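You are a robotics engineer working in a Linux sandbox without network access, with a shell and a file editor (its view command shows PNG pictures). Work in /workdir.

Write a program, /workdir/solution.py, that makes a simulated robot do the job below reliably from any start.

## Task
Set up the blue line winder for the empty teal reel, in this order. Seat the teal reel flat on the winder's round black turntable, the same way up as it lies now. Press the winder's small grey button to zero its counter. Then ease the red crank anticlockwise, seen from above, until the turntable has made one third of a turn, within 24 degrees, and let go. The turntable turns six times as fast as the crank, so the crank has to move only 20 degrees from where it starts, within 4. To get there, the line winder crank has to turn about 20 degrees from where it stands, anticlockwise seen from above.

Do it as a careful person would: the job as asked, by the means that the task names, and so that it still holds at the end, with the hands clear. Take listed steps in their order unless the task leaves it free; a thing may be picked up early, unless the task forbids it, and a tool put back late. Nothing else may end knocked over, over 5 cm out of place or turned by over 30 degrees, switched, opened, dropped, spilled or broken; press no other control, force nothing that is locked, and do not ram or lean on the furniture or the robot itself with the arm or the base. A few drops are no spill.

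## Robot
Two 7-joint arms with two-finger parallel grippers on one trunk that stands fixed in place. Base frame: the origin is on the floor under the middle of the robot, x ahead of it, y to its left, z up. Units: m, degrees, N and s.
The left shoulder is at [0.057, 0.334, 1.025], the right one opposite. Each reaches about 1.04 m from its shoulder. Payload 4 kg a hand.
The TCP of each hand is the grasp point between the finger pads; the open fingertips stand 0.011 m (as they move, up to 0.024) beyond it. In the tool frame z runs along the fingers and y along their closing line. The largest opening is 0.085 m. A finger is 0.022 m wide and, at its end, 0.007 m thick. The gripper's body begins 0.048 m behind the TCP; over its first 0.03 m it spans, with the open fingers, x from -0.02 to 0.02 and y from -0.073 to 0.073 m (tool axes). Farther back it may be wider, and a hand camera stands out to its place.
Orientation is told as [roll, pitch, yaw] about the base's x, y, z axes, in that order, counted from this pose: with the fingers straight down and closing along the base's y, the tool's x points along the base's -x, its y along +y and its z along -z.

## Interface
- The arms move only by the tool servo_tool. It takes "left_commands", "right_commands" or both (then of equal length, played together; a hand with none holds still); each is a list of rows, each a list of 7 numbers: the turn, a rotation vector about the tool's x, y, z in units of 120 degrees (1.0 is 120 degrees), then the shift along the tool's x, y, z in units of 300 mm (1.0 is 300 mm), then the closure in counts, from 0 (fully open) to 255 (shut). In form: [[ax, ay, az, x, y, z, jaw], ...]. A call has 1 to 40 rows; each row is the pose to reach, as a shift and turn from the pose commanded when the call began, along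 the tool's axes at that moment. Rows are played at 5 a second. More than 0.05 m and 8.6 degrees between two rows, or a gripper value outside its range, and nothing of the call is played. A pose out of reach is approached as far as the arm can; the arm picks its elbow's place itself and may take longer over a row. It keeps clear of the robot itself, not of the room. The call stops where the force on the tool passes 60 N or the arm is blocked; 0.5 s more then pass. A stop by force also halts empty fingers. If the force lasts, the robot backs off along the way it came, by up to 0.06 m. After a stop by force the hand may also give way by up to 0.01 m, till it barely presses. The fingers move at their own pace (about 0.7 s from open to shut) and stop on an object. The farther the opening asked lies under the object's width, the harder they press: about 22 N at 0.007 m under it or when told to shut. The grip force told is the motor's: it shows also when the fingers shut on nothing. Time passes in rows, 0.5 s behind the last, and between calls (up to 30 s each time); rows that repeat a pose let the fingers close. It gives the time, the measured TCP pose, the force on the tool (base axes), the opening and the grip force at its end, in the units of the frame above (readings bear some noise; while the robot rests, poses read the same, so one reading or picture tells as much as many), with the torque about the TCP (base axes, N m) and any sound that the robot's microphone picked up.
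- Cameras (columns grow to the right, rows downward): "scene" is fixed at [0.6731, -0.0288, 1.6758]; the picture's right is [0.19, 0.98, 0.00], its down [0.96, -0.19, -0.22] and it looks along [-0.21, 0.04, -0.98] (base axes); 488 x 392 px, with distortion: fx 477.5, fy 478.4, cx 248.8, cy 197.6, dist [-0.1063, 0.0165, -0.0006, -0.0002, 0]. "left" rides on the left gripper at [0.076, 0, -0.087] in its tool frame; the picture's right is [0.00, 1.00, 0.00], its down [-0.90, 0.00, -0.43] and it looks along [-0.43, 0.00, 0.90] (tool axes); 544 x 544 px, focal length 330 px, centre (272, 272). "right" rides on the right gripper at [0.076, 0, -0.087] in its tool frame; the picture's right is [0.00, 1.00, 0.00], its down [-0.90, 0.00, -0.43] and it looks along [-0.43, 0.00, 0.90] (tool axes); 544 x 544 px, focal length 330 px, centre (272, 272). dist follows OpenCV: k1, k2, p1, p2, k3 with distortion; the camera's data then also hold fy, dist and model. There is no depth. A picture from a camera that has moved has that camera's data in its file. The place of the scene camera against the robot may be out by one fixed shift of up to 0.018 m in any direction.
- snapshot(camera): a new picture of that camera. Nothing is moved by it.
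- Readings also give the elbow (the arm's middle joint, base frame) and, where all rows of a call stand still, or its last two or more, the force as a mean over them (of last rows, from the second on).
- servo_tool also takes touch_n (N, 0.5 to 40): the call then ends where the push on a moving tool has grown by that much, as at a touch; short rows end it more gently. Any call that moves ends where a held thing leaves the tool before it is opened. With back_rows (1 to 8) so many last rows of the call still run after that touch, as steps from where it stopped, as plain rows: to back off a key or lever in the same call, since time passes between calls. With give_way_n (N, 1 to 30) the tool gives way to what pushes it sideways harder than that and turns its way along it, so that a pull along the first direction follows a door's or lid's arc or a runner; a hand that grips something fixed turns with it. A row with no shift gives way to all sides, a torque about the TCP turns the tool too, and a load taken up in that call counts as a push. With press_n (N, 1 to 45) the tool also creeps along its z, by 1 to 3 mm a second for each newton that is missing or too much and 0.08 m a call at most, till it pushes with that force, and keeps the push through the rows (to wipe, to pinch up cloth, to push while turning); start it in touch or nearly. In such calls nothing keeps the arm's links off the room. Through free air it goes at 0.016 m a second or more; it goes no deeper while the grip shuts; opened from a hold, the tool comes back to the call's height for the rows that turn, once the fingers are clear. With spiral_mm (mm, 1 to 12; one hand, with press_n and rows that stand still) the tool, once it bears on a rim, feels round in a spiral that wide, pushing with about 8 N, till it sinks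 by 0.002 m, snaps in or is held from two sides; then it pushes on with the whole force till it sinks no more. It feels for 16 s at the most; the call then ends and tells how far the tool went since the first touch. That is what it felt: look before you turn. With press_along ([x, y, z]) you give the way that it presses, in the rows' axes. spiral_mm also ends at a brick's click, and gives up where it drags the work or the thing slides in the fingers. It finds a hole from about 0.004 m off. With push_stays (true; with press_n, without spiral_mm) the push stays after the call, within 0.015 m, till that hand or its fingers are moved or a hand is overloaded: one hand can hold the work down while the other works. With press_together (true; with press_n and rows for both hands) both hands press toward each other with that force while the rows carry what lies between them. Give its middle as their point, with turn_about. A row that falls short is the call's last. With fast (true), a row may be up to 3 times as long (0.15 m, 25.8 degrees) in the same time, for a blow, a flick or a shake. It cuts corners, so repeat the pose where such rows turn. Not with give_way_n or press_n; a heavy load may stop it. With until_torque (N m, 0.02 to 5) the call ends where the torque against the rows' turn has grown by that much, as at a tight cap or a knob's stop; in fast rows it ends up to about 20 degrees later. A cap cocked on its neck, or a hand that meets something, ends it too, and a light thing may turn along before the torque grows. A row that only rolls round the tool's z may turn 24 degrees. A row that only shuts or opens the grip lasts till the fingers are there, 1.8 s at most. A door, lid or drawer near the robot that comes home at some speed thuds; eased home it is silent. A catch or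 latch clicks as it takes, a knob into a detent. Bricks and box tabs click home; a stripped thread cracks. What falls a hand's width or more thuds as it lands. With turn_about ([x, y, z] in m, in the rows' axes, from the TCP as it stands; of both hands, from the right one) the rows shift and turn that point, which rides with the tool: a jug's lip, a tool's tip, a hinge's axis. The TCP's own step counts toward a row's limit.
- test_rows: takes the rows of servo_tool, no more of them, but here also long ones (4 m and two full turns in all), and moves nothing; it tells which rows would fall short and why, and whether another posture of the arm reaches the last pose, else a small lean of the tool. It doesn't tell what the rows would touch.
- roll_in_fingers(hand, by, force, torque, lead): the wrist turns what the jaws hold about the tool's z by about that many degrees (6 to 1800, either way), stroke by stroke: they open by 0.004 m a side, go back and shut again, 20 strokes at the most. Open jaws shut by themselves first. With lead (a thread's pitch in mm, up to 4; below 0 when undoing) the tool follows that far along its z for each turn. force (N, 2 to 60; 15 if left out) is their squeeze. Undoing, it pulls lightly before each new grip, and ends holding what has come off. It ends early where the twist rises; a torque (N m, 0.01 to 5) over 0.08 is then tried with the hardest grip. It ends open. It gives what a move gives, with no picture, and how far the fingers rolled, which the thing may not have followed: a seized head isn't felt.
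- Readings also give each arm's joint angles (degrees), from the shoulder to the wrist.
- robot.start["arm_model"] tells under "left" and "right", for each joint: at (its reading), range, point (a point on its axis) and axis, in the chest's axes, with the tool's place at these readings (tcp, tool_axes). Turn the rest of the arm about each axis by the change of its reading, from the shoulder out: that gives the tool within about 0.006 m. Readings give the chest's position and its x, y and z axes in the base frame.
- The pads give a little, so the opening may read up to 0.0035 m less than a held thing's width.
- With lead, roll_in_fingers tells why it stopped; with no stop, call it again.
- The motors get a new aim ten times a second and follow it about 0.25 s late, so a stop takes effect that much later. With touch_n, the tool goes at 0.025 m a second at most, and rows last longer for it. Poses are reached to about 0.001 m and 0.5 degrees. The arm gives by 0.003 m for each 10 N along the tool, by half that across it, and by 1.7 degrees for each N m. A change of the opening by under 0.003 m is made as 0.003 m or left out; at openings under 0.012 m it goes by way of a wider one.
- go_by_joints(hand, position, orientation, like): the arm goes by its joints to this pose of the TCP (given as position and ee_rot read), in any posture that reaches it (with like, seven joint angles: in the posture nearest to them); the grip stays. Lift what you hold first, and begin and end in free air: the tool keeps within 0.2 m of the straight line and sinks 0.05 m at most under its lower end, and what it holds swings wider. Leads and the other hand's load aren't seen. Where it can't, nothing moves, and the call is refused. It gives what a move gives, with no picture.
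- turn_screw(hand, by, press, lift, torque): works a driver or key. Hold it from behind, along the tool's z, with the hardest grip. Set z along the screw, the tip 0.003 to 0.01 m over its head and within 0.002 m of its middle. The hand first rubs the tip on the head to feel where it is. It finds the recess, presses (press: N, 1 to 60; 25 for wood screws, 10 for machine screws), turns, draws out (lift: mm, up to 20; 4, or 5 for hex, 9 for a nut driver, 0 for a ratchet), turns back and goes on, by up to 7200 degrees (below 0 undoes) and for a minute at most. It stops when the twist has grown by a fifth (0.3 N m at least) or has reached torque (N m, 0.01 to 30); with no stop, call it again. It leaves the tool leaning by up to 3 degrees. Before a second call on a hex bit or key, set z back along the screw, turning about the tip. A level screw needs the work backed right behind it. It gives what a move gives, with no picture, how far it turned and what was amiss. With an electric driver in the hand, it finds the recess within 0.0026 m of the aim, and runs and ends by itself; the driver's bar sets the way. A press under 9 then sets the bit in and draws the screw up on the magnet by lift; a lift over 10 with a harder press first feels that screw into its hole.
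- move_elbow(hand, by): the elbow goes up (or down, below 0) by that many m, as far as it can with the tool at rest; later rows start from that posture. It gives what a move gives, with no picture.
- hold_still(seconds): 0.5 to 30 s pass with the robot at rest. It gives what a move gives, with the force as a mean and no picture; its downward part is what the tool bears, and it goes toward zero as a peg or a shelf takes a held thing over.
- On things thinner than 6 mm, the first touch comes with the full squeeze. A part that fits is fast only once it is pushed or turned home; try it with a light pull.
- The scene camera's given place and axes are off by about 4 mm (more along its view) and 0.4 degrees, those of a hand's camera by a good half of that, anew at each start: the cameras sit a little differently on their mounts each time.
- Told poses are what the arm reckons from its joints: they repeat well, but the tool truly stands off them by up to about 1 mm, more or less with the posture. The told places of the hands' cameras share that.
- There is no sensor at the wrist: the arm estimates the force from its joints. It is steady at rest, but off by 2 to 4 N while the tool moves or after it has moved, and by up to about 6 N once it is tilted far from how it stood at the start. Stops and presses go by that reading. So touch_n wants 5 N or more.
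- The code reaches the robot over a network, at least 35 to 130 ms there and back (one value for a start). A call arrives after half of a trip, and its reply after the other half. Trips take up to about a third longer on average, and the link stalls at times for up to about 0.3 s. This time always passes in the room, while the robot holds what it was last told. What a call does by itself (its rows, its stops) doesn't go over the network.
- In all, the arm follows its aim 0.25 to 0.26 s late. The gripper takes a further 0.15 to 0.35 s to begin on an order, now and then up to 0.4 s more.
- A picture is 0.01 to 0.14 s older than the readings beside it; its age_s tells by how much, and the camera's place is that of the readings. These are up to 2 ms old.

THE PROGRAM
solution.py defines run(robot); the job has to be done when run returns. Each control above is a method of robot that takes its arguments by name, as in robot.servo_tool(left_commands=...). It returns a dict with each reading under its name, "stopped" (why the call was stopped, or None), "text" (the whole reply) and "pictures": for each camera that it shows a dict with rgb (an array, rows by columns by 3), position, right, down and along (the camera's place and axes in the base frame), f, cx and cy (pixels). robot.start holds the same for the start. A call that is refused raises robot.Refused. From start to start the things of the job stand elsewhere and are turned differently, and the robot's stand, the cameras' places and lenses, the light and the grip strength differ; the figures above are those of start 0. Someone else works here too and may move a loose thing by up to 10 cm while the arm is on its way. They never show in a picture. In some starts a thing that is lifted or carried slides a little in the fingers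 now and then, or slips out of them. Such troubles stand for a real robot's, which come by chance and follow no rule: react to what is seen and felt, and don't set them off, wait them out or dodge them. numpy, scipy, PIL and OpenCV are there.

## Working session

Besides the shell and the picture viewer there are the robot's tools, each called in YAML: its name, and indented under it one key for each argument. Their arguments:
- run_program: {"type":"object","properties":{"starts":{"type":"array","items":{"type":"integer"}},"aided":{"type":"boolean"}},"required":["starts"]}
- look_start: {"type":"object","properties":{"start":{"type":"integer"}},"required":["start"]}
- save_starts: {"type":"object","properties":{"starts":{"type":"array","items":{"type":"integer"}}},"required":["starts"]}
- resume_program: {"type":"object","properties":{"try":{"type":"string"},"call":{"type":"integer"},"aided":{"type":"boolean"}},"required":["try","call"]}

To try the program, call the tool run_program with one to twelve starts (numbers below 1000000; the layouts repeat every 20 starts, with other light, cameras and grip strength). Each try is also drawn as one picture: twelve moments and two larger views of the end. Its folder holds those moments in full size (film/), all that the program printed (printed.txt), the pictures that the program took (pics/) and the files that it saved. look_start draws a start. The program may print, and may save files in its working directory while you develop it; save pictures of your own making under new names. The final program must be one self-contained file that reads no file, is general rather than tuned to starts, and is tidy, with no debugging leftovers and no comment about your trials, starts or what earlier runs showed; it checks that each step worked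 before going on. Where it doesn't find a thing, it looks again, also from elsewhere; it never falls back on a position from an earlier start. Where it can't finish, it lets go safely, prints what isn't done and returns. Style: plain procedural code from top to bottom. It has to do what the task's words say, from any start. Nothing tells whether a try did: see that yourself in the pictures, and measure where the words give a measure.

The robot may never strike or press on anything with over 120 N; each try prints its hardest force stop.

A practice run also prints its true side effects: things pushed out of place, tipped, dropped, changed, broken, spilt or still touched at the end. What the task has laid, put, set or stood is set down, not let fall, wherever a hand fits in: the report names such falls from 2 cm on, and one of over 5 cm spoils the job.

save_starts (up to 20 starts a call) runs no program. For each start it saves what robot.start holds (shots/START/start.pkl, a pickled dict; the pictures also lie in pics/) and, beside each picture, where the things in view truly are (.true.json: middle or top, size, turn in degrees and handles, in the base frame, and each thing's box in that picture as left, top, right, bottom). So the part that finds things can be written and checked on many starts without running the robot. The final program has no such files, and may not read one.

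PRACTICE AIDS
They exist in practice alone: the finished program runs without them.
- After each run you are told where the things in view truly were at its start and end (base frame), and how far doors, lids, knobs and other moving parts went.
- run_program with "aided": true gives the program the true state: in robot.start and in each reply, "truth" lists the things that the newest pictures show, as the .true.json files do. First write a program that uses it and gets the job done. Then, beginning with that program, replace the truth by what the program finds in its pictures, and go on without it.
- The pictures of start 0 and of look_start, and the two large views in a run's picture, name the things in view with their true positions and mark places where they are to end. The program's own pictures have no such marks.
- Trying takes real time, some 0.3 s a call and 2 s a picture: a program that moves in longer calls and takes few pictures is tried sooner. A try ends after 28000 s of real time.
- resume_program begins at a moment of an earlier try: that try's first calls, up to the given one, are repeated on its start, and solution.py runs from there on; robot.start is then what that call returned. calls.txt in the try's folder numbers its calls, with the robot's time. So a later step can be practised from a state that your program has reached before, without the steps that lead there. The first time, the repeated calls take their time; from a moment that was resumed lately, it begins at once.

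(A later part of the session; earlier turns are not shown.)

View /workdir/view/m.png

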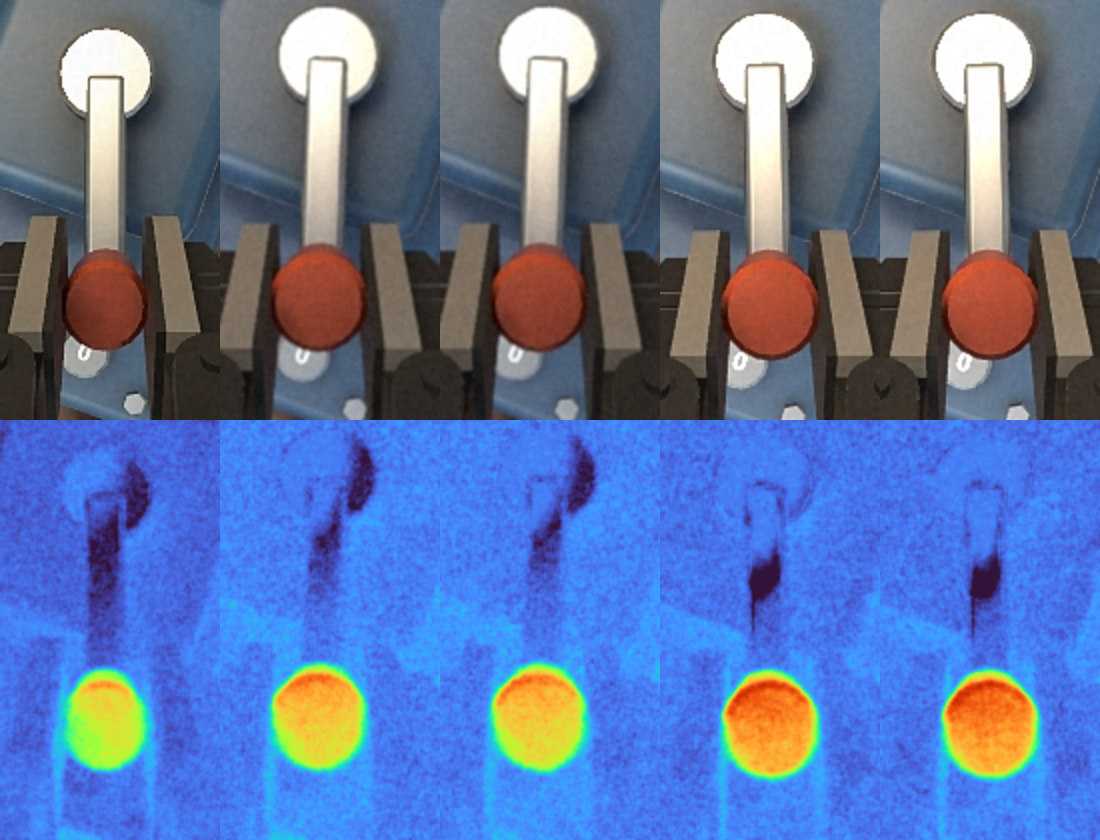

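```bash
cd /workdir && ls && cat mk.sh && cat p1_vision.py
```

```text
common.py
dev.py
e_left10.npy
ev.py
exp1.py
fit2.py
fit3.py
fitdims.py
lg.py
lib0.py
mk.sh
mm.py
mont.py
ov.py
p1_vision.py
p2_motion.py
pics
runs
shots
sm.py
solution.py
start0
summ.py
t1.py
t2.py
t3.py
t4.py
t5.py
t6.py
t7.py
view
#!/bin/bash
cd /workdir
cat p1_vision.py p2_motion.py dev.py > solution.py
python -c "import solution"
"""Seat the teal reel on the line winder, zero the counter, ease the crank 20 degrees on.

The reel is wider than the jaws, so it is carried by its knob. The hands work rolled half
a turn and leaning forward: that adds reach and points their cameras straight down.
Lengths are in metres and angles in degrees. A pose is a pair (position, axes).
"""
from itertools import chain
from types import SimpleNamespace

import cv2
import numpy as np
from scipy.spatial.transform import Rotation

UP = np.array([0.0, 0.0, 1.0])
LOG = []

# The winder, from the middle of the turntable's floor; x points away from its front edge.
BASE_X, BASE_Y, BASE_HEIGHT = (-0.075, 0.075), (-0.18, 0.07), 0.034
DISH_RADIUS, DISH_LIP, DISH_HEIGHT = 0.05, 0.006, 0.009
BUTTON, BUTTON_RADIUS = np.array([-0.055, -0.16, 0.0]), 0.008
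HUB, HUB_RADIUS = np.array([0.02, -0.14, 0.05]), 0.011
HOUSING_RADIUS = 0.05
CRANK_ARM, HANDLE_RADIUS, HANDLE_LENGTH, HANDLE_TOP = 0.05, 0.008, 0.04, 0.094
SPOOL, SPOOL_RADIUS, SPOOL_HEIGHT = np.array([0.06, -0.05, 0.07]), 0.03, 0.02
GEAR = 6.0

# The reel, from the middle of its underside; x points to its knob.
REEL_RADIUS, REEL_HEIGHT = 0.045, 0.028
KNOB, KNOB_WIDTH, KNOB_HEIGHT = np.array([0.031, 0.0, REEL_HEIGHT]), 0.009, 0.018

# The robot. Points of the hand are in the tool's axes.
SHOULDER, HOME = np.array([0.057, 0.334, 1.025]), np.array([0.54, 0.33, 1.12])
WRIST, REACH = np.array([0.0, 0.0, -0.31]), 0.705
LEAN, WIDE = 30.0, 0.085
FINGERS_DOWN = np.diag([-1.0, 1.0, -1.0])
TCP, CAMERA = np.zeros(3), np.array([0.076, 0.0, -0.087])
TIP, PINCH, CLASP = np.array([-0.011, 0.0, 0.024]), np.array([-0.008, 0.0, 0.024]), np.array([0.0, 0.0, 0.012])

# Heights over the turntable's floor: of a camera whose hand clears the winder, and of the carried reel.
LOOK_HEIGHT, CARRY_HEIGHT = 0.26, 0.014
CRANK_TURN = 20.0
TRIES = 5


class Trouble(Exception):
    """A step that could not be done."""


# ---------------------------------------------------------------- geometry

def spin(axis, angle):
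    return Rotation.from_euler(axis, angle, degrees=True).as_matrix()


def wrap(angle):
    return (angle + 180.0) % 360.0 - 180.0


def bearing(vector):
    return np.degrees(np.arctan2(vector[1], vector[0]))


def tilt(axes):
    return np.degrees(np.arccos(np.clip(axes[2, 2], -1.0, 1.0)))


def levelling(axes):
    """The shortest turn that stands the z of these axes upright."""
    return Rotation.align_vectors([UP], [axes[:, 2]])[0].as_matrix()


def placed(pose, points):
    return pose[0] + np.asarray(points) @ pose[1].T


def joined(pose, inner):
    """The pose of something that has the inner pose in the axes of this one."""
    return placed(pose, inner[0]), pose[1] @ inner[1]


def within_axes(pose, other):
    """The other pose told in the axes of this one."""
    return pose[1].T @ (other[0] - pose[0]), pose[1].T @ other[1]


def apart(one, other):
    """The distance between two points as seen from above."""
    return np.linalg.norm((one - other)[:2])


def box(xs, ys, zs):
    return np.array([[x, y, z] for x in xs for y in ys for z in zs])


def cylinder(radius, heights, sides=24):
    angles = np.arange(sides) * 2 * np.pi / sides
    return np.array([[radius * np.cos(a), radius * np.sin(a), z] for z in heights for a in angles])


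def reel_parts():
    """The reel's teal parts and, last, its black knob, as convex sets of corners."""
    parts = [cylinder(0.019, (0.003, 0.025)), cylinder(0.009, (REEL_HEIGHT, 0.031)),
             box((-0.0286, 0.0286), (0.0445, 0.0499), (0.0107, 0.0199))]
    for z in (0.0027, 0.0265):
        rim = box((0.0409, 0.0439), (-0.0068, 0.0068), (z,))
        spoke = box((0.0, 0.0429), (-0.0019, 0.0019), (z - 0.0006, z + 0.0006))
        parts += [rim @ spin("z", a).T for a in range(9, 360, 18)]
        parts += [spoke @ spin("z", a).T for a in range(0, 360, 40)]
    return parts + [KNOB + cylinder(KNOB_WIDTH / 2, (0.0, KNOB_HEIGHT))]


REEL_PARTS = reel_parts()
REEL_CORNERS = np.vstack(REEL_PARTS)
REEL_SPLITS = np.cumsum([len(part) for part in REEL_PARTS])[:-1]


# ---------------------------------------------------------------- pictures

def camera_axes(pic):
    return np.array([pic["right"], pic["down"], pic["along"]]).T


def project(pic, points):
    """Pixels (column, row) at which points show."""
    seen = (np.asarray(points) - pic["position"]) @ camera_axes(pic)
    flat = np.clip(seen[..., :2] / np.maximum(seen[..., 2:], 1e-3), -3.0, 3.0)
    k1, k2 = pic.get("dist", (0.0, 0.0))[:2]
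    square = np.minimum((flat ** 2).sum(-1, keepdims=True), 1.0)
    flat = flat * (1 + k1 * square + k2 * square ** 2)
    return flat * [pic["f"], pic.get("fy", pic["f"])] + [pic["cx"] - 0.5, pic["cy"] - 0.5]


def at_height(pic, point, z):
    """Where the line of sight to a point passes this height."""
    ray = point - pic["position"]
    return pic["position"] + ray * (z - pic["position"][2]) / ray[2]


def sample(image, pixels):
    pixels = pixels.astype(np.float32)
    return cv2.remap(image, pixels[..., 0], pixels[..., 1], cv2.INTER_LINEAR)


def blur(image, sigma):
    return cv2.GaussianBlur(np.asarray(image, np.float32), (0, 0), sigma)


def grid(middle, half, cell, z):
    """A level square of points; rows run along x and columns along y."""
    steps = np.arange(-round(half / cell), round(half / cell) + 1) * cell
    xs, ys = np.meshgrid(middle[0] + steps, middle[1] + steps, indexing="ij")
    return np.dstack([xs, ys, np.full_like(xs, z)])


def channels(pic):
    return cv2.split(blur(pic["rgb"], 0.5))


def tealness(pic):
    """1 on the reel's teal and 0 elsewhere."""
    red, green, blue = channels(pic)
    return np.clip(((green - red - np.abs(blue - green)) / (green + 30) - 0.12) / 0.16, 0, 1)


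def redness(pic):
    red, green, blue = channels(pic)
    return red - 2 * green + blue


def greyness(pic):
    """High on bare metal and grey, low on the winder's blue."""
    red, _, blue = channels(pic)
    return red - 0.7 * blue


def darkness(pic):
    return -channels(pic)[2]


def edge_slopes(feature, sigma):
    return np.dstack(np.gradient(blur(feature, sigma))[::-1])


def fit_round(pic, feature, top, radius, height, within):
    """The middle of the top of an upright round part, inside which the feature is higher.

    The part's outline is slid onto the best edges near the guess and then fitted to them.
    Gives None where too little of the outline lies on edges.
    """
    slopes = edge_slopes(feature, 1.0)
    normals = cylinder(1.0, (0.0,), 60)[:, :2]
    shape = cylinder(radius, (0.0, -height), 120)

    def outline(middle):
        return middle + shape[np.argmax(normals @ project(pic, middle + shape).T, axis=1)]

    def edges(pixels):
        return -(sample(slopes, pixels) * normals).sum(-1)

    def best_shift(middle):
        shifts = grid((0.0, 0.0), within, np.linalg.norm(middle - pic["position"]) / pic["f"], 0.0)
        shifts = shifts.reshape(-1, 1, 3)
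        strength = edges(project(pic, outline(middle) + shifts))
        score = (np.sign(strength) * np.sqrt(np.abs(strength))).sum(1)
        return score.max(), middle + shifts[score.argmax(), 0]

    guesses = pic["position"] + np.outer(np.linspace(0.94, 1.06, 7), top - pic["position"])
    top = max(map(best_shift, guesses), key=lambda found: found[0])[1]
    for span in (4.0, 3.0, 2.5):
        points = outline(top)
        pixels, steps = project(pic, points), np.arange(-span, span + 0.01, 0.1)
        strength = cv2.blur(edges(pixels + steps[:, None, None] * normals), (1, 11))
        offset, peak = steps[strength.argmax(0)], strength.max(0)
        usable = (peak > max(1.5, 0.25 * np.median(peak))) & (np.abs(offset) < span - 0.05)
        gains = np.stack([((project(pic, points + 1e-4 * move) - pixels) * normals).sum(1) / 1e-4
                          for move in np.eye(3)], axis=1)
        miss = offset
        for softness in (2.0, 1.0, 0.5, 0.5):
            weight = usable / np.sqrt(1 + (miss / softness) ** 2)
            change = np.linalg.lstsq(gains * weight[:, None], offset * weight, rcond=None)[0]
            miss = offset - gains @ change
        top = top + change
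    LOG.append(np.mean(usable & (np.abs(miss) < 1.0)))
    return top if np.mean(usable & (np.abs(miss) < 1.0)) > 0.55 else None


def fit_dish(pic, middle, within):
    """The middle of the turntable's floor, or None."""
    top = fit_round(pic, darkness(pic), middle + DISH_LIP * UP, DISH_RADIUS, DISH_HEIGHT, within)
    return None if top is None else top - DISH_LIP * UP


def fit_stud(pic, feature, top, radius, height, within):
    """Like fit_round for a part too small to show its distance: it keeps the height guessed."""
    seen = fit_round(pic, feature, top, radius, height, within)
    return None if seen is None else at_height(pic, seen, top[2])


def fit_crank(pic, hub, handle, within):
    """The tops of the crank's hub and handle, or None."""
    hub = fit_stud(pic, greyness(pic), hub, HUB_RADIUS, 0.0, within)
    handle = fit_stud(pic, redness(pic), handle, HANDLE_RADIUS, HANDLE_LENGTH, within)
    if hub is None or handle is None or abs(apart(handle, hub) - CRANK_ARM) > 0.007:
        return None
    return hub, handle


def spot_handle(pic, hub):
    """The reddest place on the circle that the handle's top runs on."""
    circle = hub + cylinder(CRANK_ARM, (HANDLE_TOP - HUB[2],), 90)
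    return circle[sample(blur(redness(pic), 5), project(pic, circle[None])).argmax()]


def slit_column(pic):
    """The column of the dark slit between the lighter pads of the shut fingers."""
    row = int(pic["cy"] + 0.2 * pic["f"])
    light = np.log(blur(pic["rgb"], 0.7)[row - 14:row + 14].mean(axis=(0, 2)) + 10)
    columns = pic["cx"] + np.arange(-18, 18, 0.25)

    def mean_at(offsets):
        return np.interp(columns[:, None] + offsets, np.arange(len(light)), light).mean(1)

    pads = np.minimum(mean_at(np.arange(4, 11)), mean_at(-np.arange(4, 11)))
    contrast = pads - mean_at(np.array([-1, 0, 1]))
    LOG.append(contrast.max())
    return columns[contrast.argmax()] if contrast.max() > 0.15 else None


def spool_rays(pic):
    """Lines of sight to the largest yellow-green blobs."""
    red, green, blue = channels(pic)
    yellow = (green > 0.87 * red) & (blue < 0.75 * green) & (green > 1.1 * np.median(green))
    solid = cv2.morphologyEx(yellow.astype(np.uint8), cv2.MORPH_OPEN, np.ones((9, 9), np.uint8))
    _, _, stats, middles = cv2.connectedComponentsWithStats(solid)
    lens = np.array([[pic["f"], 0, pic["cx"] - 0.5], [0, pic.get("fy", pic["f"]), pic["cy"] - 0.5], [0, 0, 1]])
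    rays = []
    for blob in 1 + np.argsort(-stats[1:, cv2.CC_STAT_AREA])[:4]:
        flat = cv2.undistortPoints(middles[blob].reshape(1, 1, 2), lens, pic.get("dist")).ravel()
        rays.append(camera_axes(pic) @ [*flat, 1.0])
    return rays, yellow.astype(np.float32)


def spot_winder(pic):
    """The winder's pose from its yellow spool, black turntable and blue base, or None."""
    red, _, blue = channels(pic)
    light, bluish = blur(np.log(blue + 10), 1.5), (blue > 0.97 * red).astype(np.float32)
    rays, yellow = spool_rays(pic)
    ring = cylinder(1.0, (0.0,))
    base = np.array([[x, y, 0.0] for x in np.linspace(-0.06, 0.06, 5) for y in np.linspace(-0.17, -0.08, 5)])
    spool = SPOOL - SPOOL_HEIGHT / 2 * UP
    turns = spin("z", np.arange(0, 360, 4))

    def seen(image, spot, points):
        return sample(image, project(pic, spot + (points - spool) @ turns.transpose(0, 2, 1)))

    best, best_score = None, 0.25
    for ray in rays:
        for distance in np.exp(np.arange(np.log(0.12), np.log(1.3), 0.02)):
            spot = pic["position"] + distance * ray
            size = (seen(yellow, spot, spool + 0.8 * SPOOL_RADIUS * ring).mean(1)
                    - seen(yellow, spot, spool + 1.25 * SPOOL_RADIUS * ring).mean(1))
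            if size.max() < 0.4:
                continue
            rim = (seen(light, spot, 1.12 * DISH_RADIUS * ring)
                   - seen(light, spot, 0.88 * DISH_RADIUS * ring))
            score = size * np.clip(rim / 0.7, -1, 1).mean(1) * seen(bluish, spot, base).mean(1)
            if score.max() > best_score:
                best, best_score = (spot, turns[score.argmax()]), score.max()
    LOG.append(best_score)
    if best is None:
        return None
    spot, axes = best
    dish = fit_dish(pic, spot - axes @ spool, 0.01)
    if dish is None:
        return None
    spot = at_height(pic, spot, dish[2] + spool[2])
    return dish, spin("z", bearing(spot - dish) - bearing(spool))


def spot_reel(pic, z):
    """Roughly where the reel lies on a surface at about this height, or None."""
    cell = 0.003
    points = grid((0.65, 0.0), 0.6, cell, z + REEL_HEIGHT / 2)
    view = sample(tealness(pic), project(pic, points))
    disc = np.linalg.norm(grid((0.0, 0.0), REEL_RADIUS, cell, 0.0), axis=2) < REEL_RADIUS
    _, share, _, (column, row) = cv2.minMaxLoc(blur(cv2.filter2D(view, -1, disc / disc.sum()), 2))
    LOG.append(share)
    return np.array([*points[row, column, :2], z]) if share > 0.15 else None


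def draw_reel(pic, pose, corner, size):
    """How much of each pixel of a square window the reel's teal covers at this pose."""
    fine = 3
    pixels = (project(pic, placed(pose, REEL_CORNERS)) - corner + 0.5) * fine - 0.5
    canvas = np.zeros((size * fine, size * fine), np.uint8)
    *teal, knob = np.split(np.round(pixels * 16).astype(np.int32), REEL_SPLITS)
    for part in teal:
        cv2.fillConvexPoly(canvas, cv2.convexHull(part), 255, cv2.LINE_8, 4)
    cv2.fillConvexPoly(canvas, cv2.convexHull(knob), 0, cv2.LINE_8, 4)
    return cv2.resize(canvas, (size, size), interpolation=cv2.INTER_AREA) / np.float32(255)


def reel_window(pic, corner, size):
    """How much teal each pixel of a square window shows, and whether the reel could show there."""
    window = corner + np.dstack(np.meshgrid(np.arange(size), np.arange(size)))
    red, green, blue = (sample(channel, window) for channel in channels(pic))
    chroma = np.maximum(2 * green - red - blue, 0)
    weight = sample(tealness(pic), window) * chroma
    strength = [blur(part, size / 20) + 0.05 * part.mean() for part in (weight * chroma + 1e-2, weight + 1e-4)]
    yellow = (chroma > 25) & (red > 0.8 * green) & (blue < 0.75 * green)
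    aside, below = np.moveaxis((window - [pic["cx"], pic["cy"]]) / pic["f"], 2, 0)
    fingers = (below > 0.06) & (np.abs(aside) < 4.5 * pic["opening"] + 0.07 + 0.7 * below) | (below > 0.3)
    hidden = fingers | (green == 0) & (red == 0) | (blur(yellow, 2) > 0.1)
    return np.minimum(chroma * strength[1] / strength[0], 1.2), (~hidden).astype(np.float32)


def fit_reel(pic, position, axes=None):
    """The reel's pose in a hand camera's picture, or None; without axes any yaw is tried."""
    pixel = ((position - pic["position"]) @ pic["along"]) / pic["f"]
    size = int(0.14 / pixel)
    corner = np.round(project(pic, position + REEL_HEIGHT / 2 * UP)) - size // 2
    seen, in_sight = reel_window(pic, corner, size)

    def misfit(pose, softness):
        drawn = draw_reel(pic, pose, corner, size)
        return blur((drawn - seen) * in_sight, softness / pixel)[::2, ::2].ravel()

    def nudged(pose, step):
        turned = Rotation.from_rotvec(step[3:] / REEL_RADIUS).as_matrix() @ pose[1]
        return pose[0] + step[:3] + (pose[1] - turned)[:, 2] * REEL_HEIGHT / 2, turned

    def improved(pose, softness, free, rounds):
        probes = np.diag([1, 1, 3, 2, 2, 1])[free] * softness / 2
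        for _ in range(rounds):
            gains = [(misfit(nudged(pose, probe), softness) - misfit(nudged(pose, -probe), softness)) / 2
                     for probe in probes]
            gains.append(blur(seen * in_sight, softness / pixel)[::2, ::2].ravel())
            step = np.linalg.lstsq(np.array(gains).T, -misfit(pose, softness), rcond=1e-4)[0][:-1]
            pose = nudged(pose, np.clip(step, -4, 4) @ probes)
            if np.abs(step).max() < 0.2:
                break
        return pose

    def best_yaw(pose, angles, softness):
        return min(((pose[0], pose[1] @ spin("z", angle)) for angle in angles),
                   key=lambda turned: (misfit(turned, softness) ** 2).sum())

    if axes is None:
        pose = improved((position, np.eye(3)), 0.003, [0, 1, 2], 4)
        pose = best_yaw(pose, range(0, 360, 8), 0.002)
    else:
        pose = (position, axes)
    every = list(range(6))
    pose = improved(pose, 0.003, [0, 1, 2, 5], 5)
    pose = improved(pose, 0.0018, every, 6)
    pose = improved(best_yaw(pose, range(0, 360, 40), 0.001), 0.001, every, 6)
    pose = improved(pose, 0.0006, every, 4)
    drawn = blur(draw_reel(pic, pose, corner, size), 1.0)
    match = np.corrcoef(drawn[in_sight > 0], seen[in_sight > 0])[0, 1]
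    LOG.append((match, (drawn * in_sight).sum() / drawn.sum()))
    return pose if match > 0.8 else None
```

```bash
cd /workdir && cat p2_motion.py && cat dev.py
```

```text
# ---------------------------------------------------------------- arms

def leaning(heading):
    """The tool's axes at work, with the fingers leaning toward this bearing."""
    return spin("z", heading) @ spin("y", -LEAN) @ FINGERS_DOWN @ spin("z", 180)


def ready_arm(robot, name):
    """Roll a hand over into its resting pose, and give the record that its moves keep."""
    mirror = np.array([1, 1 if name == "left" else -1, 1])
    like = np.array(robot.start[name + "_joint angles"])
    like[6] -= np.copysign(180, like[6])
    reading = robot.go_by_joints(hand=name, position=(HOME * mirror).tolist(),
                                 orientation=[0, LEAN, 180], like=like.tolist())
    if reading["stopped"]:
        raise Trouble(f"the {name} arm did not reach its resting pose")
    return SimpleNamespace(robot=robot, name=name, shoulder=SHOULDER * mirror, home=HOME * mirror,
                           reading=reading, aim=(HOME * mirror, leaning(0)), opening=WIDE,
                           camera_offset=0.0, held=None)


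def nearest_arm(arms, point):
    return min(arms, key=lambda arm: apart(arm.shoulder, point))


def tool_pose(arm):
    turn = Rotation.from_euler("xyz", arm.reading[arm.name + "_ee_rot"], degrees=True)
    return np.array(arm.reading[arm.name + "_position"]), turn.as_matrix() @ FINGERS_DOWN


def grips(arm, width):
    return abs(arm.reading[arm.name + "_width"] - width) < 0.004


def overreach(arm, point, place, axes):
    """The shift by which it lies out of reach to have that point of the hand at this place."""
    span = place + axes @ (WRIST - point) - arm.shoulder
    return span * max(0.0, 1 - REACH / np.linalg.norm(span))


def best_heading(arm, point, place, wish, penalty=lambda heading: 0.0):
    """The heading closest to the wish at which the arm reaches the place."""
    def cost(heading):
        beyond = np.linalg.norm(overreach(arm, point, place, leaning(heading)))
        return abs(heading - wish) + penalty(heading) + 1e4 * beyond

    return min([wish, *range(-60, 61, 5)], key=cost)


def move(arm, point, place, axes=None, opening=None, step=0.03, turn=6.0, rest=1, **options):
    """Bring a point of the hand straight to a place; False if the hand stopped short of it."""
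    start, old = arm.aim
    origin = placed(arm.aim, point)
    swing = Rotation.from_matrix(old.T @ (old if axes is None else axes)).as_rotvec(degrees=True)
    arm.opening = arm.opening if opening is None else opening

    def pose_at(share):
        turned = old @ Rotation.from_rotvec(swing * share, degrees=True).as_matrix()
        return origin + share * (place - origin) - turned @ point, turned

    count = int(min(max(np.linalg.norm(place - origin) / step, np.linalg.norm(swing) / turn) + 1, 40 - rest))
    rows = [[*(swing * share / 120).tolist(), *(old.T @ (pose_at(share)[0] - start) / 0.3).tolist(),
             round(255 * (1 - arm.opening / WIDE))]
            for share in np.minimum(np.arange(1, count + rest + 1) / count, 1.0)]
    arm.reading = arm.robot.servo_tool(**{arm.name + "_commands": rows}, **options)
    reached = tool_pose(arm)
    shares = np.linspace(1, 0, 300 if arm.reading["stopped"] else 1)
    arm.aim = min(map(pose_at, shares), key=lambda pose: np.linalg.norm(pose[0] - reached[0]))
    if np.linalg.norm(arm.aim[0] - reached[0]) > 0.004:
        arm.aim = reached
        return False
    return not arm.reading["stopped"]


def rise(arm, height, step=0.015):
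    move(arm, TCP, arm.aim[0] + height * UP, step=step)


def lower(arm, depth, force=5, step=0.002):
    """Lower the hand gently; True if it met something before it had gone that deep."""
    return not move(arm, TCP, arm.aim[0] - depth * UP, step=step, rest=0, touch_n=force)


def set_fingers(arm, opening):
    move(arm, TCP, arm.aim[0], opening=opening, rest=3)


def let_go(arm):
    """Set down what the hand carries, open the fingers a little and draw them up."""
    if arm.held is not None and grips(arm, KNOB_WIDTH):
        lower(arm, 0.07)
    arm.held = None
    if arm.opening == 0:
        set_fingers(arm, min(arm.reading[arm.name + "_width"] + 0.017, WIDE))
    rise(arm, 0.06)


def go_home(arm):
    move(arm, TCP, arm.home, leaning(0), WIDE)


def snapshot(arm):
    pic = arm.robot.snapshot(camera=arm.name)["pictures"][arm.name]
    return {**pic, "position": pic["position"] + arm.camera_offset * pic["right"],
            "opening": arm.reading[arm.name + "_width"]}


def scene_picture(robot):
    return robot.snapshot(camera="scene")["pictures"]["scene"]


def look(arm, target, camera_z, heading=0.0, behind=0.0, opening=WIDE):
    """A picture from over the target, or from so far behind it as to show it clear of the fingers."""
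    place = np.array([*target[:2], camera_z])
    axes = leaning(best_heading(arm, CAMERA, place, heading))
    place = place - behind * np.cross(UP, axes[:, 1])
    place[:2] -= 1.1 * overreach(arm, CAMERA, place, axes)[:2]
    move(arm, CAMERA, place, axes, opening, rest=2)
    return snapshot(arm)


def survey(arm):
    """Pictures of the whole table, for a thing that is not where it was expected."""
    yield scene_picture(arm.robot)
    for x, y in ((0.6, 0.3), (0.7, 0.1), (0.55, 0.0), (0.4, 0.2)):
        yield look(arm, (x, y * np.sign(arm.home[1])), HOME[2] + 0.1)
    go_home(arm)
    yield scene_picture(arm.robot)


# ---------------------------------------------------------------- finding things

def heading_of(pose):
    return bearing(pose[1][:, 0])


def find_winder(arms):
    """The arm that is nearest to the turntable, and the winder's pose as its camera sees it."""
    for pic in survey(arms[0]):
        winder = spot_winder(pic)
        if winder is None:
            continue
        arm = nearest_arm(arms, winder[0])
        if arm is not arms[0]:
            go_home(arms[0])
        winder = spot_winder(look(arm, placed(winder, SPOOL / 2), winder[0][2] + LOOK_HEIGHT + 0.04))
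        if winder is not None:
            heading = best_heading(arm, PINCH, placed(winder, [0, -KNOB[0], REEL_HEIGHT]), heading_of(winder))
            dish = fit_dish(look(arm, winder[0], winder[0][2] + 0.18, heading), winder[0], 0.008)
            rise(arm, 0.08, step=0.03)
            if dish is not None:
                return arm, (dish, winder[1]), heading
        go_home(arm)
    raise Trouble("the winder is not to be seen")


def find_crank(arm, winder, angle=180.0):
    """The tops of the crank's hub and handle, seen from over its arm."""
    hub = placed(winder, HUB)
    middle = hub + spin("z", angle) @ [CRANK_ARM / 2, 0, 0]
    for higher, behind in ((0.0, 0.0), (0.02, 0.03), (0.0, -0.02), (0.04, 0.06)):
        pic = look(arm, middle, winder[0][2] + LOOK_HEIGHT + higher, wrap(angle - 180), behind)
        crank = fit_crank(pic, hub, spot_handle(pic, hub), 0.012)
        if crank is not None:
            return crank
    raise Trouble("the crank is not to be seen")


def crank_angle(crank):
    hub, handle = crank
    return bearing(handle - hub)


def find_reel(arm, winder, heading, guess=None):
    """The reel's pose: it is sought at the guess first and then all over the table."""
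    floor = winder[0][2]
    spots = (spot_reel(pic, floor - BASE_HEIGHT) for pic in survey(arm))
    for spot in chain([guess], spots):
        for _ in range(3):
            if spot is None:
                break
            pic = look(arm, spot, floor + LOOK_HEIGHT, heading, behind=0.05)
            expected, spot = spot, spot_reel(pic, floor - BASE_HEIGHT / 2)
            if spot is None or apart(spot, expected) > 0.035:
                continue
            for z in (floor - BASE_HEIGHT, floor):
                reel = fit_reel(pic, spot_reel(pic, z))
                if reel is not None:
                    return reel
    raise Trouble("the teal reel is not to be seen")


def held_reel(arm):
    """The pose of the reel in the fingers, measured anew, or None if they have lost it."""
    pic = snapshot(arm)
    if not grips(arm, KNOB_WIDTH):
        return None
    reel = fit_reel(pic, *joined(tool_pose(arm), arm.held))
    if reel is not None:
        arm.held = within_axes(tool_pose(arm), reel)
    return reel


# ---------------------------------------------------------------- the reel

def is_seated(reel, winder):
    return apart(reel[0], winder[0]) < 0.0035 and reel[0][2] - winder[0][2] < 0.003 and tilt(reel[1]) < 2.5


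def take_reel(arm, reel, heading):
    """Pinch the reel's knob, with the reel beside or ahead of the fingers; False if that failed."""
    knob = placed(reel, KNOB)
    heading = best_heading(arm, PINCH, knob, heading,
                           lambda turned: 3 * max(0.0, 85 - abs(wrap(heading_of(reel) - turned))))
    axes = levelling(reel[1]).T @ leaning(heading)
    move(arm, PINCH, knob + 0.03 * reel[1][:, 2], axes, KNOB_WIDTH + 0.017, rest=2)
    reel = fit_reel(snapshot(arm), *reel)
    if reel is None or np.linalg.norm(placed(reel, KNOB) - knob) > 0.005:
        return False
    knob, normal = placed(reel, KNOB), reel[1][:, 2]
    move(arm, PINCH, knob - 0.012 * normal, step=0.002, rest=0, touch_n=5)
    if abs((placed(arm.aim, PINCH) - knob) @ normal) > 0.011:
        return False
    move(arm, TCP, arm.aim[0] + 0.002 * normal)
    set_fingers(arm, 0.0)
    arm.held = within_axes(tool_pose(arm), reel)
    return held_reel(arm) is not None


def carry_reel(arm, place, heading):
    """Bring the reel's underside level to a place and look at it there; None if it got lost."""
    axes = leaning(heading)
    move(arm, arm.held[0], place, levelling(axes @ arm.held[1]) @ axes, step=0.012, rest=2)
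    return held_reel(arm)


def put_reel(arm, winder, heading):
    """Carry the reel to the turntable and lower it in, as long as the fingers keep it."""
    hover = winder[0] + CARRY_HEIGHT * UP
    start = placed(arm.aim, arm.held[0])
    front = placed(winder, [-0.11, 0.0, CARRY_HEIGHT])
    if carry_reel(arm, np.array([*start[:2], hover[2]]), heading) is None:
        return
    if apart(start, hover) > apart(front, hover) and carry_reel(arm, front, heading) is None:
        return
    for _ in range(2 * TRIES):
        before = arm.held
        reel = carry_reel(arm, hover, heading)
        if reel is None:
            return
        if apart(before[0] @ arm.aim[1].T, arm.held[0] @ arm.aim[1].T) > 0.0005 or tilt(reel[1]) > 1.5:
            continue
        lower(arm, CARRY_HEIGHT + 0.007, step=0.0015)
        reel = held_reel(arm)
        if reel is None or is_seated(reel, winder):
            arm.held = None
            return
        rise(arm, hover[2] - reel[0][2], step=0.005)


def seat_reel(arm, winder, heading):
    """Move the reel until a picture shows it lying flat in the turntable."""
    reel = find_reel(arm, winder, heading)
    for _ in range(TRIES + 2):
        guess = reel[0]
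        if take_reel(arm, reel, heading):
            put_reel(arm, winder, heading)
            guess = placed(arm.aim, PINCH) - reel[1] @ KNOB
        let_go(arm)
        reel = find_reel(arm, winder, heading, guess)
        if is_seated(reel, winder):
            return
    raise Trouble("the reel would not go into the turntable")


# ---------------------------------------------------------------- the button and the crank

def calibrate_camera(arm, pic):
    """Note how far to the side the camera sits, from where it shows the shut fingers meet."""
    column = slit_column(pic)
    if column is not None:
        pad = placed(tool_pose(arm), [0.011, 0.0, 0.008])
        arm.camera_offset += (project(pic, pad)[0] - column) * ((pad - pic["position"]) @ pic["along"]) / pic["f"]


def press_button(arm, winder, crank):
    """Press the button with the shut fingertips, from the side away from the handle, till it clicks."""
    guess = placed(winder, BUTTON)
    heading = best_heading(arm, TIP, guess, np.clip(bearing(crank[1] - guess), -25, 25))
    calibrate_camera(arm, look(arm, guess, guess[2] + LOOK_HEIGHT, heading, 0.06, opening=0.0))
    for attempt in range(TRIES):
        pic = look(arm, guess, guess[2] + LOOK_HEIGHT, heading, 0.06 + 0.01 * attempt, opening=0.0)
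        button = fit_stud(pic, greyness(pic), guess, BUTTON_RADIUS, 0.003, 0.01)
        if button is None:
            continue
        over = arm.aim[0]
        move(arm, TIP, button + 0.02 * UP, leaning(heading), step=0.02)
        lower(arm, 0.035, force=10, step=0.001)
        clicked = "click" in arm.reading["text"]
        rise(arm, 0.02, step=0.01)
        move(arm, TCP, over)
        if clicked:
            return
    raise Trouble("the button did not click")


def swing_crank(arm, crank, angle):
    """Lead the gripped handle slowly round the hub, through this angle."""
    hub, handle = crank
    pivot = handle + (hub - handle) * CRANK_ARM / apart(hub, handle)
    point = arm.aim[1].T @ (pivot - arm.aim[0])
    return move(arm, point, pivot, spin("z", angle) @ arm.aim[1], turn=1.0, rest=2, touch_n=25)


def turn_crank(arm, winder, first_angle):
    """Turn the crank by its handle until pictures show it at its goal, with the hand off it."""
    crank = find_crank(arm, winder, first_angle)
    goal = first_angle + wrap(crank_angle(crank) - first_angle) / 2 + CRANK_TURN
    for _ in range(TRIES):
        hub, handle = crank
        heading = best_heading(arm, CLASP, handle, bearing(hub - handle))
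        move(arm, CLASP, handle + 0.025 * UP, leaning(heading), 0.04)
        if not lower(arm, 0.04, step=0.005):
            set_fingers(arm, 0.0)
            for _ in range(3):
                missing = wrap(goal - crank_angle(crank))
                if abs(missing) < 0.7 or not grips(arm, 2 * HANDLE_RADIUS):
                    break
                swing_crank(arm, crank, missing)
                handle = hub + spin("z", missing) @ (handle - hub)
                crank = fit_crank(snapshot(arm), hub, handle, 0.006)
                if crank is None:
                    break
                hub, handle = crank
        let_go(arm)
        crank = find_crank(arm, winder, bearing(handle - hub))
        if abs(wrap(goal - crank_angle(crank))) < 2.0:
            return
    raise Trouble("the crank is not at its goal")


# ---------------------------------------------------------------- the job

def run(robot):
    undone = ["seating the reel", "zeroing the counter", "turning the crank"]
    arms = []
    try:
        for name in ("left", "right"):
            arms.append(ready_arm(robot, name))
        arm, winder, heading = find_winder(arms)
        crank = find_crank(arm, winder, heading_of(winder) + 180)
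        seat_reel(arm, winder, heading)
        go_home(arm)
        undone.pop(0)

        arm = nearest_arm(arms, placed(winder, BUTTON))
        press_button(arm, winder, crank)
        undone.pop(0)

        turn_crank(arm, winder, crank_angle(crank))
        go_home(arm)
        undone.pop(0)
    except (Trouble, robot.Refused) as trouble:
        print(f"Not done: {', '.join(undone)}; {trouble}.")
        for arm in arms:
            let_go(arm)
            go_home(arm)


# ---- development logging (not part of the final program)
import pickle, sys, traceback
np.set_printoptions(precision=4, suppress=True, linewidth=200)
_run = run
import builtins
_f = open('log.txt', 'w')
def _p(*a): builtins.print(*a, file=_f, flush=True)
def _chain():
    return '/'.join(f.name for f in traceback.extract_stack()[:-2] if f.name in globals() and not f.name.startswith('_') and f.name not in ('run','move','snapshot','servo_tool','look'))
class _Proxy:
    def __init__(s, robot): s.r = robot; s.start = robot.start; s.Refused = robot.Refused; s.n = 0; s.k = 0; s.last = {}; s.prev = None
    def __getattr__(s, name):
        def _call(**kw):
            r = getattr(s.r, name)(**kw); s.k += 1
            ex = [l[:110] for l in r['text'].split('\n') if not l.startswith(('left_','right_','chest','time_s')) and 'joints allow' not in l and name != 'snapshot']
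            h = kw.get('hand') or ('left' if 'left_commands' in kw else 'right' if 'right_commands' in kw else None)
            if name == 'snapshot':
                s.n += 1; c = kw['camera']
                pickle.dump({'pic': r['pictures'][c], 'truth': r.get('truth'), 'who': _chain(), 'cam': c, 'r': s.prev}, open('p%02d.pkl' % s.n, 'wb'))
                _p(f"#{s.k} PIC p{s.n:02d} {c} {_chain()}")
                for t in r.get('truth') or []:
                    if t['name'] in ('fly reel', 'line winder crank', 'line winder cradle'):
                        v = [t['centre'], t.get('yaw'), t.get('tilt'), t.get('now')]; key = (t['name'], str(v))
                        if key not in s.last: _p('        TRUE', t['name'], *[x for x in v if x is not None])
                        s.last[key] = 1
            else:
                s.prev = {k: v for k, v in r.items() if k != 'pictures'}
                _p(f"#{s.k} t={r['time_s']} {_chain()} {h} {r[h+'_position']} {r[h+'_ee_rot']} F{r[h+'_wrist_force']} w{r[h+'_width']} q{np.round(r[h+'_joint angles']).astype(int).tolist()}", *ex)
            return r
        return _call
def _wrap(name):
    f = globals()[name]
    def _g(*a, **k):
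        del LOG[:]
        out = f(*a, **k)
        txt = out
        if name in ('fit_reel', 'spot_winder') and out is not None: txt = f"{out[0]} yaw {heading_of(out):.1f} tilt {tilt(out[1]):.1f}"
        if name == 'fit_crank' and out is not None: txt = f"{out[0]} {out[1]} angle {wrap(crank_angle(out)-180):.2f}"
        _p('     ', name, txt, np.round(np.array(LOG, float).ravel(), 2))
        return out
    globals()[name] = _g
for _n in ('fit_reel', 'spot_winder', 'fit_crank', 'fit_dish', 'spot_reel', 'slit_column'): _wrap(_n)
def run(robot):
    try: _run(_Proxy(robot))
    except Exception: traceback.print_exc(file=sys.stdout)
```

View /workdir/start0/pics/000_scene.png

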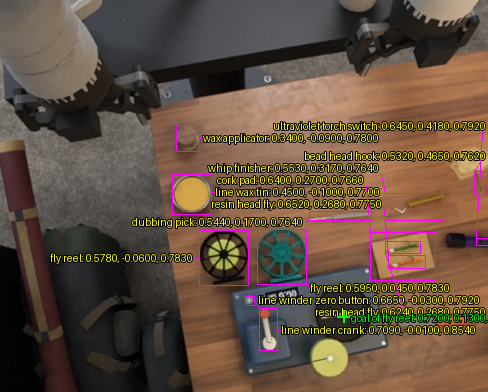

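```bash
cd /workdir && cat ev.py sm.py ov.py mm.py; ls runs; ls runs/010*
```

```text
import sys,glob,pickle,time,os
import p1_vision as V
from p1_vision import *
from multiprocessing import Pool
cv2.setNumThreads(1)
np.set_printoptions(precision=1,suppress=True,linewidth=170,sign=' ')
def load(f):
    d=pickle.load(open(f,'rb'))
    if d['cam']!='scene': d['pic']['opening']=d['r'][d['cam']+'_width']
    return d
def truth(d):
    ts=[t for t in d['truth'] if t['name']=='fly reel']
    if not ts: return None
    t=max(ts,key=lambda t:t['centre'][1])
    ax=spin('z',t['yaw'])
    return np.array([*t['centre'][:2],t['centre'][2]-0.023])-ax@[0,0.003,0],ax,t['tilt']
def dish_of(run):
    k=int(run.split('start')[1].split('_')[0])%20
    for ks,w in(((1,6,11),(.82,.08)),((2,7,12),(.77,.08)),((3,8,13,16),(.77,.13)),((4,9,14,17),(.82,.13))):
        if k in ks: return np.array([*w,0.794])
    return np.array([.72,.13,.794])
def one(run):
    fs=sorted(glob.glob(run+'/p*.pkl')); out=[]; W=dish_of(run); seen={}
    for f in fs:
        d=load(f); p=d['pic']; who=d['who'].split('/')[-1]
        if who=='find_winder' and p['position'][2]<1.02: E=fit_dish(p,W,0.01); print(run,'dish',None if E is None else (E-W)*1000,round(LOG[-1],2)); E=E-W if E is not None else np.zeros(3)
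        if who not in('find_reel','take_reel','held_reel'): continue
        T=truth(d)
        if T is None or T[2]>0: continue
        kind=who+('/table' if T[0][2]<0.7615 else '/dish' if T[0][2]<0.7955 else '/hover' if apart(T[0],W)<0.02 else '/air')
        seen[kind]=seen.get(kind,0)+1
        if seen[kind]>2: continue
        if who=='find_reel': pose=fit_reel(p,spot_reel(p,T[0][2]+E[2]))
        else: pose=fit_reel(p,T[0]+E+[0.002,-0.002,0.002],T[1]@spin('z',4))
        if pose is None: out.append((kind,f,None,LOG[-1])); continue
        out.append((kind,f,np.r_[(pose[0]-T[0]-E)*1000,wrap(bearing(pose[1][:,0])-bearing(T[1][:,0])),np.degrees(pose[1][:2,2])],LOG[-1]))
    return out
if __name__=='__main__':
    runs=[r for a in sys.argv[1:] if a!='-v' for r in sorted(glob.glob(f'runs/{a}*'))]
    res=sum(Pool(2).map(one,runs),[])
    for k in sorted(set(r[0] for r in res)):
        R=[r for r in res if r[0]==k]; A=np.array([r[2] for r in R if r[2] is not None]); M=np.array([r[3] for r in R])
        print(f'{k:18s} n={len(A)}/{len(R)} mean',A.mean(0),'sd',A.std(0),'max',np.abs(A).max(0),'match %.2f..%.2f vis %.2f'%(M[:,0].min(),M[:,0].max(),M[:,1].min()))
        if '-v' in sys.argv:
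            for r in R: print('     ',r[1],r[2],np.round(r[3],2).tolist())
import sys,glob,re
for run in sys.argv[1:]:
  for d in sorted(glob.glob(f'runs/{run}*')):
    print('=====',d)
    for l in open(d+'/log.txt'):
        l=l.rstrip()
        if l.startswith('#'):
            if 'PIC' in l: print(' '.join(l.split()[:3]),l.split()[-1].split('/')[-2:])
            elif 'stopped' in l or 'heard' in l or len(l.split('] ')[-1])>5 and not l.endswith(']'): print('   ',re.sub(r' q\[.*?\]','',l)[:230])
        elif 'spot_reel' not in l: print(l[:160])
from p1_vision import *
import pickle,sys
def L(a):
    r,n=a.split(':'); return pickle.load(open(f'runs/{r}/{n}.pkl','rb'))
def truth(d):
    t=max([t for t in d['truth'] if t['name']=='fly reel'],key=lambda t:t['centre'][1])
    ax=spin('z',t['yaw'])
    return np.array([*t['centre'][:2],t['centre'][2]-0.023])-ax@[0,0.003,0],ax
if __name__=='__main__':
  ims=[]
  for a in sys.argv[1:]:
    d=L(a); p=d['pic']; T=truth(d); pose=fit_reel(p,*T) or T
    size=int(0.13*330/((T[0]-p['position'])@p['along'])); c=(np.round(project(p,T[0]+0.014*UP))-size//2).astype(int)
    w=c+np.dstack(np.meshgrid(np.arange(size),np.arange(size)))
    t=sample(tealness(p),w); dr=draw_reel(p,pose,c,size)
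    rs=lambda im:cv2.resize(im,(500,500),interpolation=cv2.INTER_NEAREST)
    ims.append(np.vstack([rs(sample(p['rgb'],w)[:,:,::-1]),rs((np.dstack([t,dr,t])*255).astype(np.uint8))]))
    print(a,(pose[0]-T[0])*1000,tilt(pose[1]))
  cv2.imwrite('view/m.png',np.hstack(ims))
import pickle,cv2,numpy as np,sys
run=sys.argv[1]; names=sys.argv[2:]
ims=[]
for n in names:
    im=pickle.load(open(f'{run}/{n}.pkl','rb'))['pic']['rgb'][:,:,::-1].copy()
    im=cv2.copyMakeBorder(im,0,544-im.shape[0],0,544-im.shape[1],0)
    cv2.putText(im,n,(5,20),0,0.7,(0,255,255),2); ims.append(im)
c=3 if len(ims)!=4 else 2
while len(ims)%c: ims.append(np.zeros_like(ims[0]))
cv2.imwrite('view/m.png',np.vstack([np.hstack(ims[i:i+c]) for i in range(0,len(ims),c)]))
002_start8
003_start10
004_start10
007_start10
008_start1
009_start1
010_start0
010_start2
010_start3
010_start4
010_start5
010_start6
runs/010_start0:
calls.txt
film
film.png
p01.pkl
p02.pkl
p03.pkl
p04.pkl
p05.pkl
p06.pkl
p07.pkl
p08.pkl
p09.pkl
p10.pkl
p11.pkl
p12.pkl
p13.pkl
p14.pkl
p15.pkl
p16.pkl
p17.pkl
p18.pkl
p19.pkl
p20.pkl
p21.pkl
p22.pkl
p23.pkl
p24.pkl
p25.pkl
p26.pkl
p27.pkl
p28.pkl
p29.pkl
p30.pkl
p31.pkl
p32.pkl
p33.pkl
p34.pkl
p35.pkl
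p36.pkl
p37.pkl
p38.pkl
p39.pkl
p40.pkl
p41.pkl
p42.pkl
p43.pkl
p44.pkl
p45.pkl
p46.pkl
p47.pkl
p48.pkl
pics
printed.txt
solution.py

runs/010_start2:
calls.txt
film
film.png
p01.pkl
p02.pkl
p03.pkl
p04.pkl
p05.pkl
p06.pkl
p07.pkl
p08.pkl
p09.pkl
p10.pkl
p11.pkl
p12.pkl
p13.pkl
p14.pkl
p15.pkl
p16.pkl
p17.pkl
p18.pkl
p19.pkl
p20.pkl
p21.pkl
p22.pkl
p23.pkl
p24.pkl
p25.pkl
p26.pkl
p27.pkl
p28.pkl
p29.pkl
p30.pkl
p31.pkl
p32.pkl
p33.pkl
p34.pkl
p35.pkl
p36.pkl
p37.pkl
p38.pkl
p39.pkl
p40.pkl
p41.pkl
p42.pkl
p43.pkl
p44.pkl
p45.pkl
p46.pkl
p47.pkl
p48.pkl
p49.pkl
p50.pkl
p51.pkl
p52.pkl
p53.pkl
p54.pkl
p55.pkl
p56.pkl
pics
printed.txt
solution.py

runs/010_start3:
calls.txt
film
film.png
p01.pkl
p02.pkl
p03.pkl
p04.pkl
p05.pkl
p06.pkl
p07.pkl
p08.pkl
p09.pkl
p10.pkl
p11.pkl
p12.pkl
p13.pkl
p14.pkl
p15.pkl
p16.pkl
p17.pkl
p18.pkl
p19.pkl
p20.pkl
p21.pkl
p22.pkl
p23.pkl
p24.pkl
p25.pkl
p26.pkl
p27.pkl
p28.pkl
p29.pkl
p30.pkl
p31.pkl
p32.pkl
p33.pkl
p34.pkl
p35.pkl
p36.pkl
p37.pkl
p38.pkl
p39.pkl
p40.pkl
p41.pkl
pics
printed.txt
solution.py

runs/010_start4:
calls.txt
film
film.png
p01.pkl
p02.pkl
p03.pkl
p04.pkl
p05.pkl
p06.pkl
p07.pkl
p08.pkl
p09.pkl
p10.pkl
p11.pkl
p12.pkl
p13.pkl
p14.pkl
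p15.pkl
p16.pkl
p17.pkl
p18.pkl
p19.pkl
p20.pkl
p21.pkl
p22.pkl
p23.pkl
p24.pkl
p25.pkl
p26.pkl
p27.pkl
p28.pkl
p29.pkl
p30.pkl
p31.pkl
p32.pkl
p33.pkl
p34.pkl
p35.pkl
p36.pkl
p37.pkl
p38.pkl
p39.pkl
p40.pkl
p41.pkl
p42.pkl
p43.pkl
p44.pkl
p45.pkl
p46.pkl
p47.pkl
p48.pkl
p49.pkl
pics
printed.txt
solution.py

runs/010_start5:
calls.txt
film
film.png
p01.pkl
p02.pkl
p03.pkl
p04.pkl
p05.pkl
p06.pkl
p07.pkl
p08.pkl
p09.pkl
p10.pkl
p11.pkl
p12.pkl
p13.pkl
p14.pkl
p15.pkl
p16.pkl
p17.pkl
p18.pkl
p19.pkl
p20.pkl
p21.pkl
p22.pkl
p23.pkl
p24.pkl
p25.pkl
p26.pkl
p27.pkl
p28.pkl
p29.pkl
p30.pkl
p31.pkl
p32.pkl
p33.pkl
p34.pkl
p35.pkl
p36.pkl
p37.pkl
p38.pkl
p39.pkl
p40.pkl
p41.pkl
p42.pkl
p43.pkl
p44.pkl
p45.pkl
p46.pkl
p47.pkl
p48.pkl
p49.pkl
p50.pkl
p51.pkl
p52.pkl
pics
printed.txt
solution.py

runs/010_start6:
calls.txt
film
film.png
p01.pkl
p02.pkl
p03.pkl
p04.pkl
p05.pkl
p06.pkl
p07.pkl
p08.pkl
p09.pkl
p10.pkl
p11.pkl
p12.pkl
p13.pkl
p14.pkl
p15.pkl
p16.pkl
p17.pkl
p18.pkl
p19.pkl
pics
printed.txt
solution.py
```

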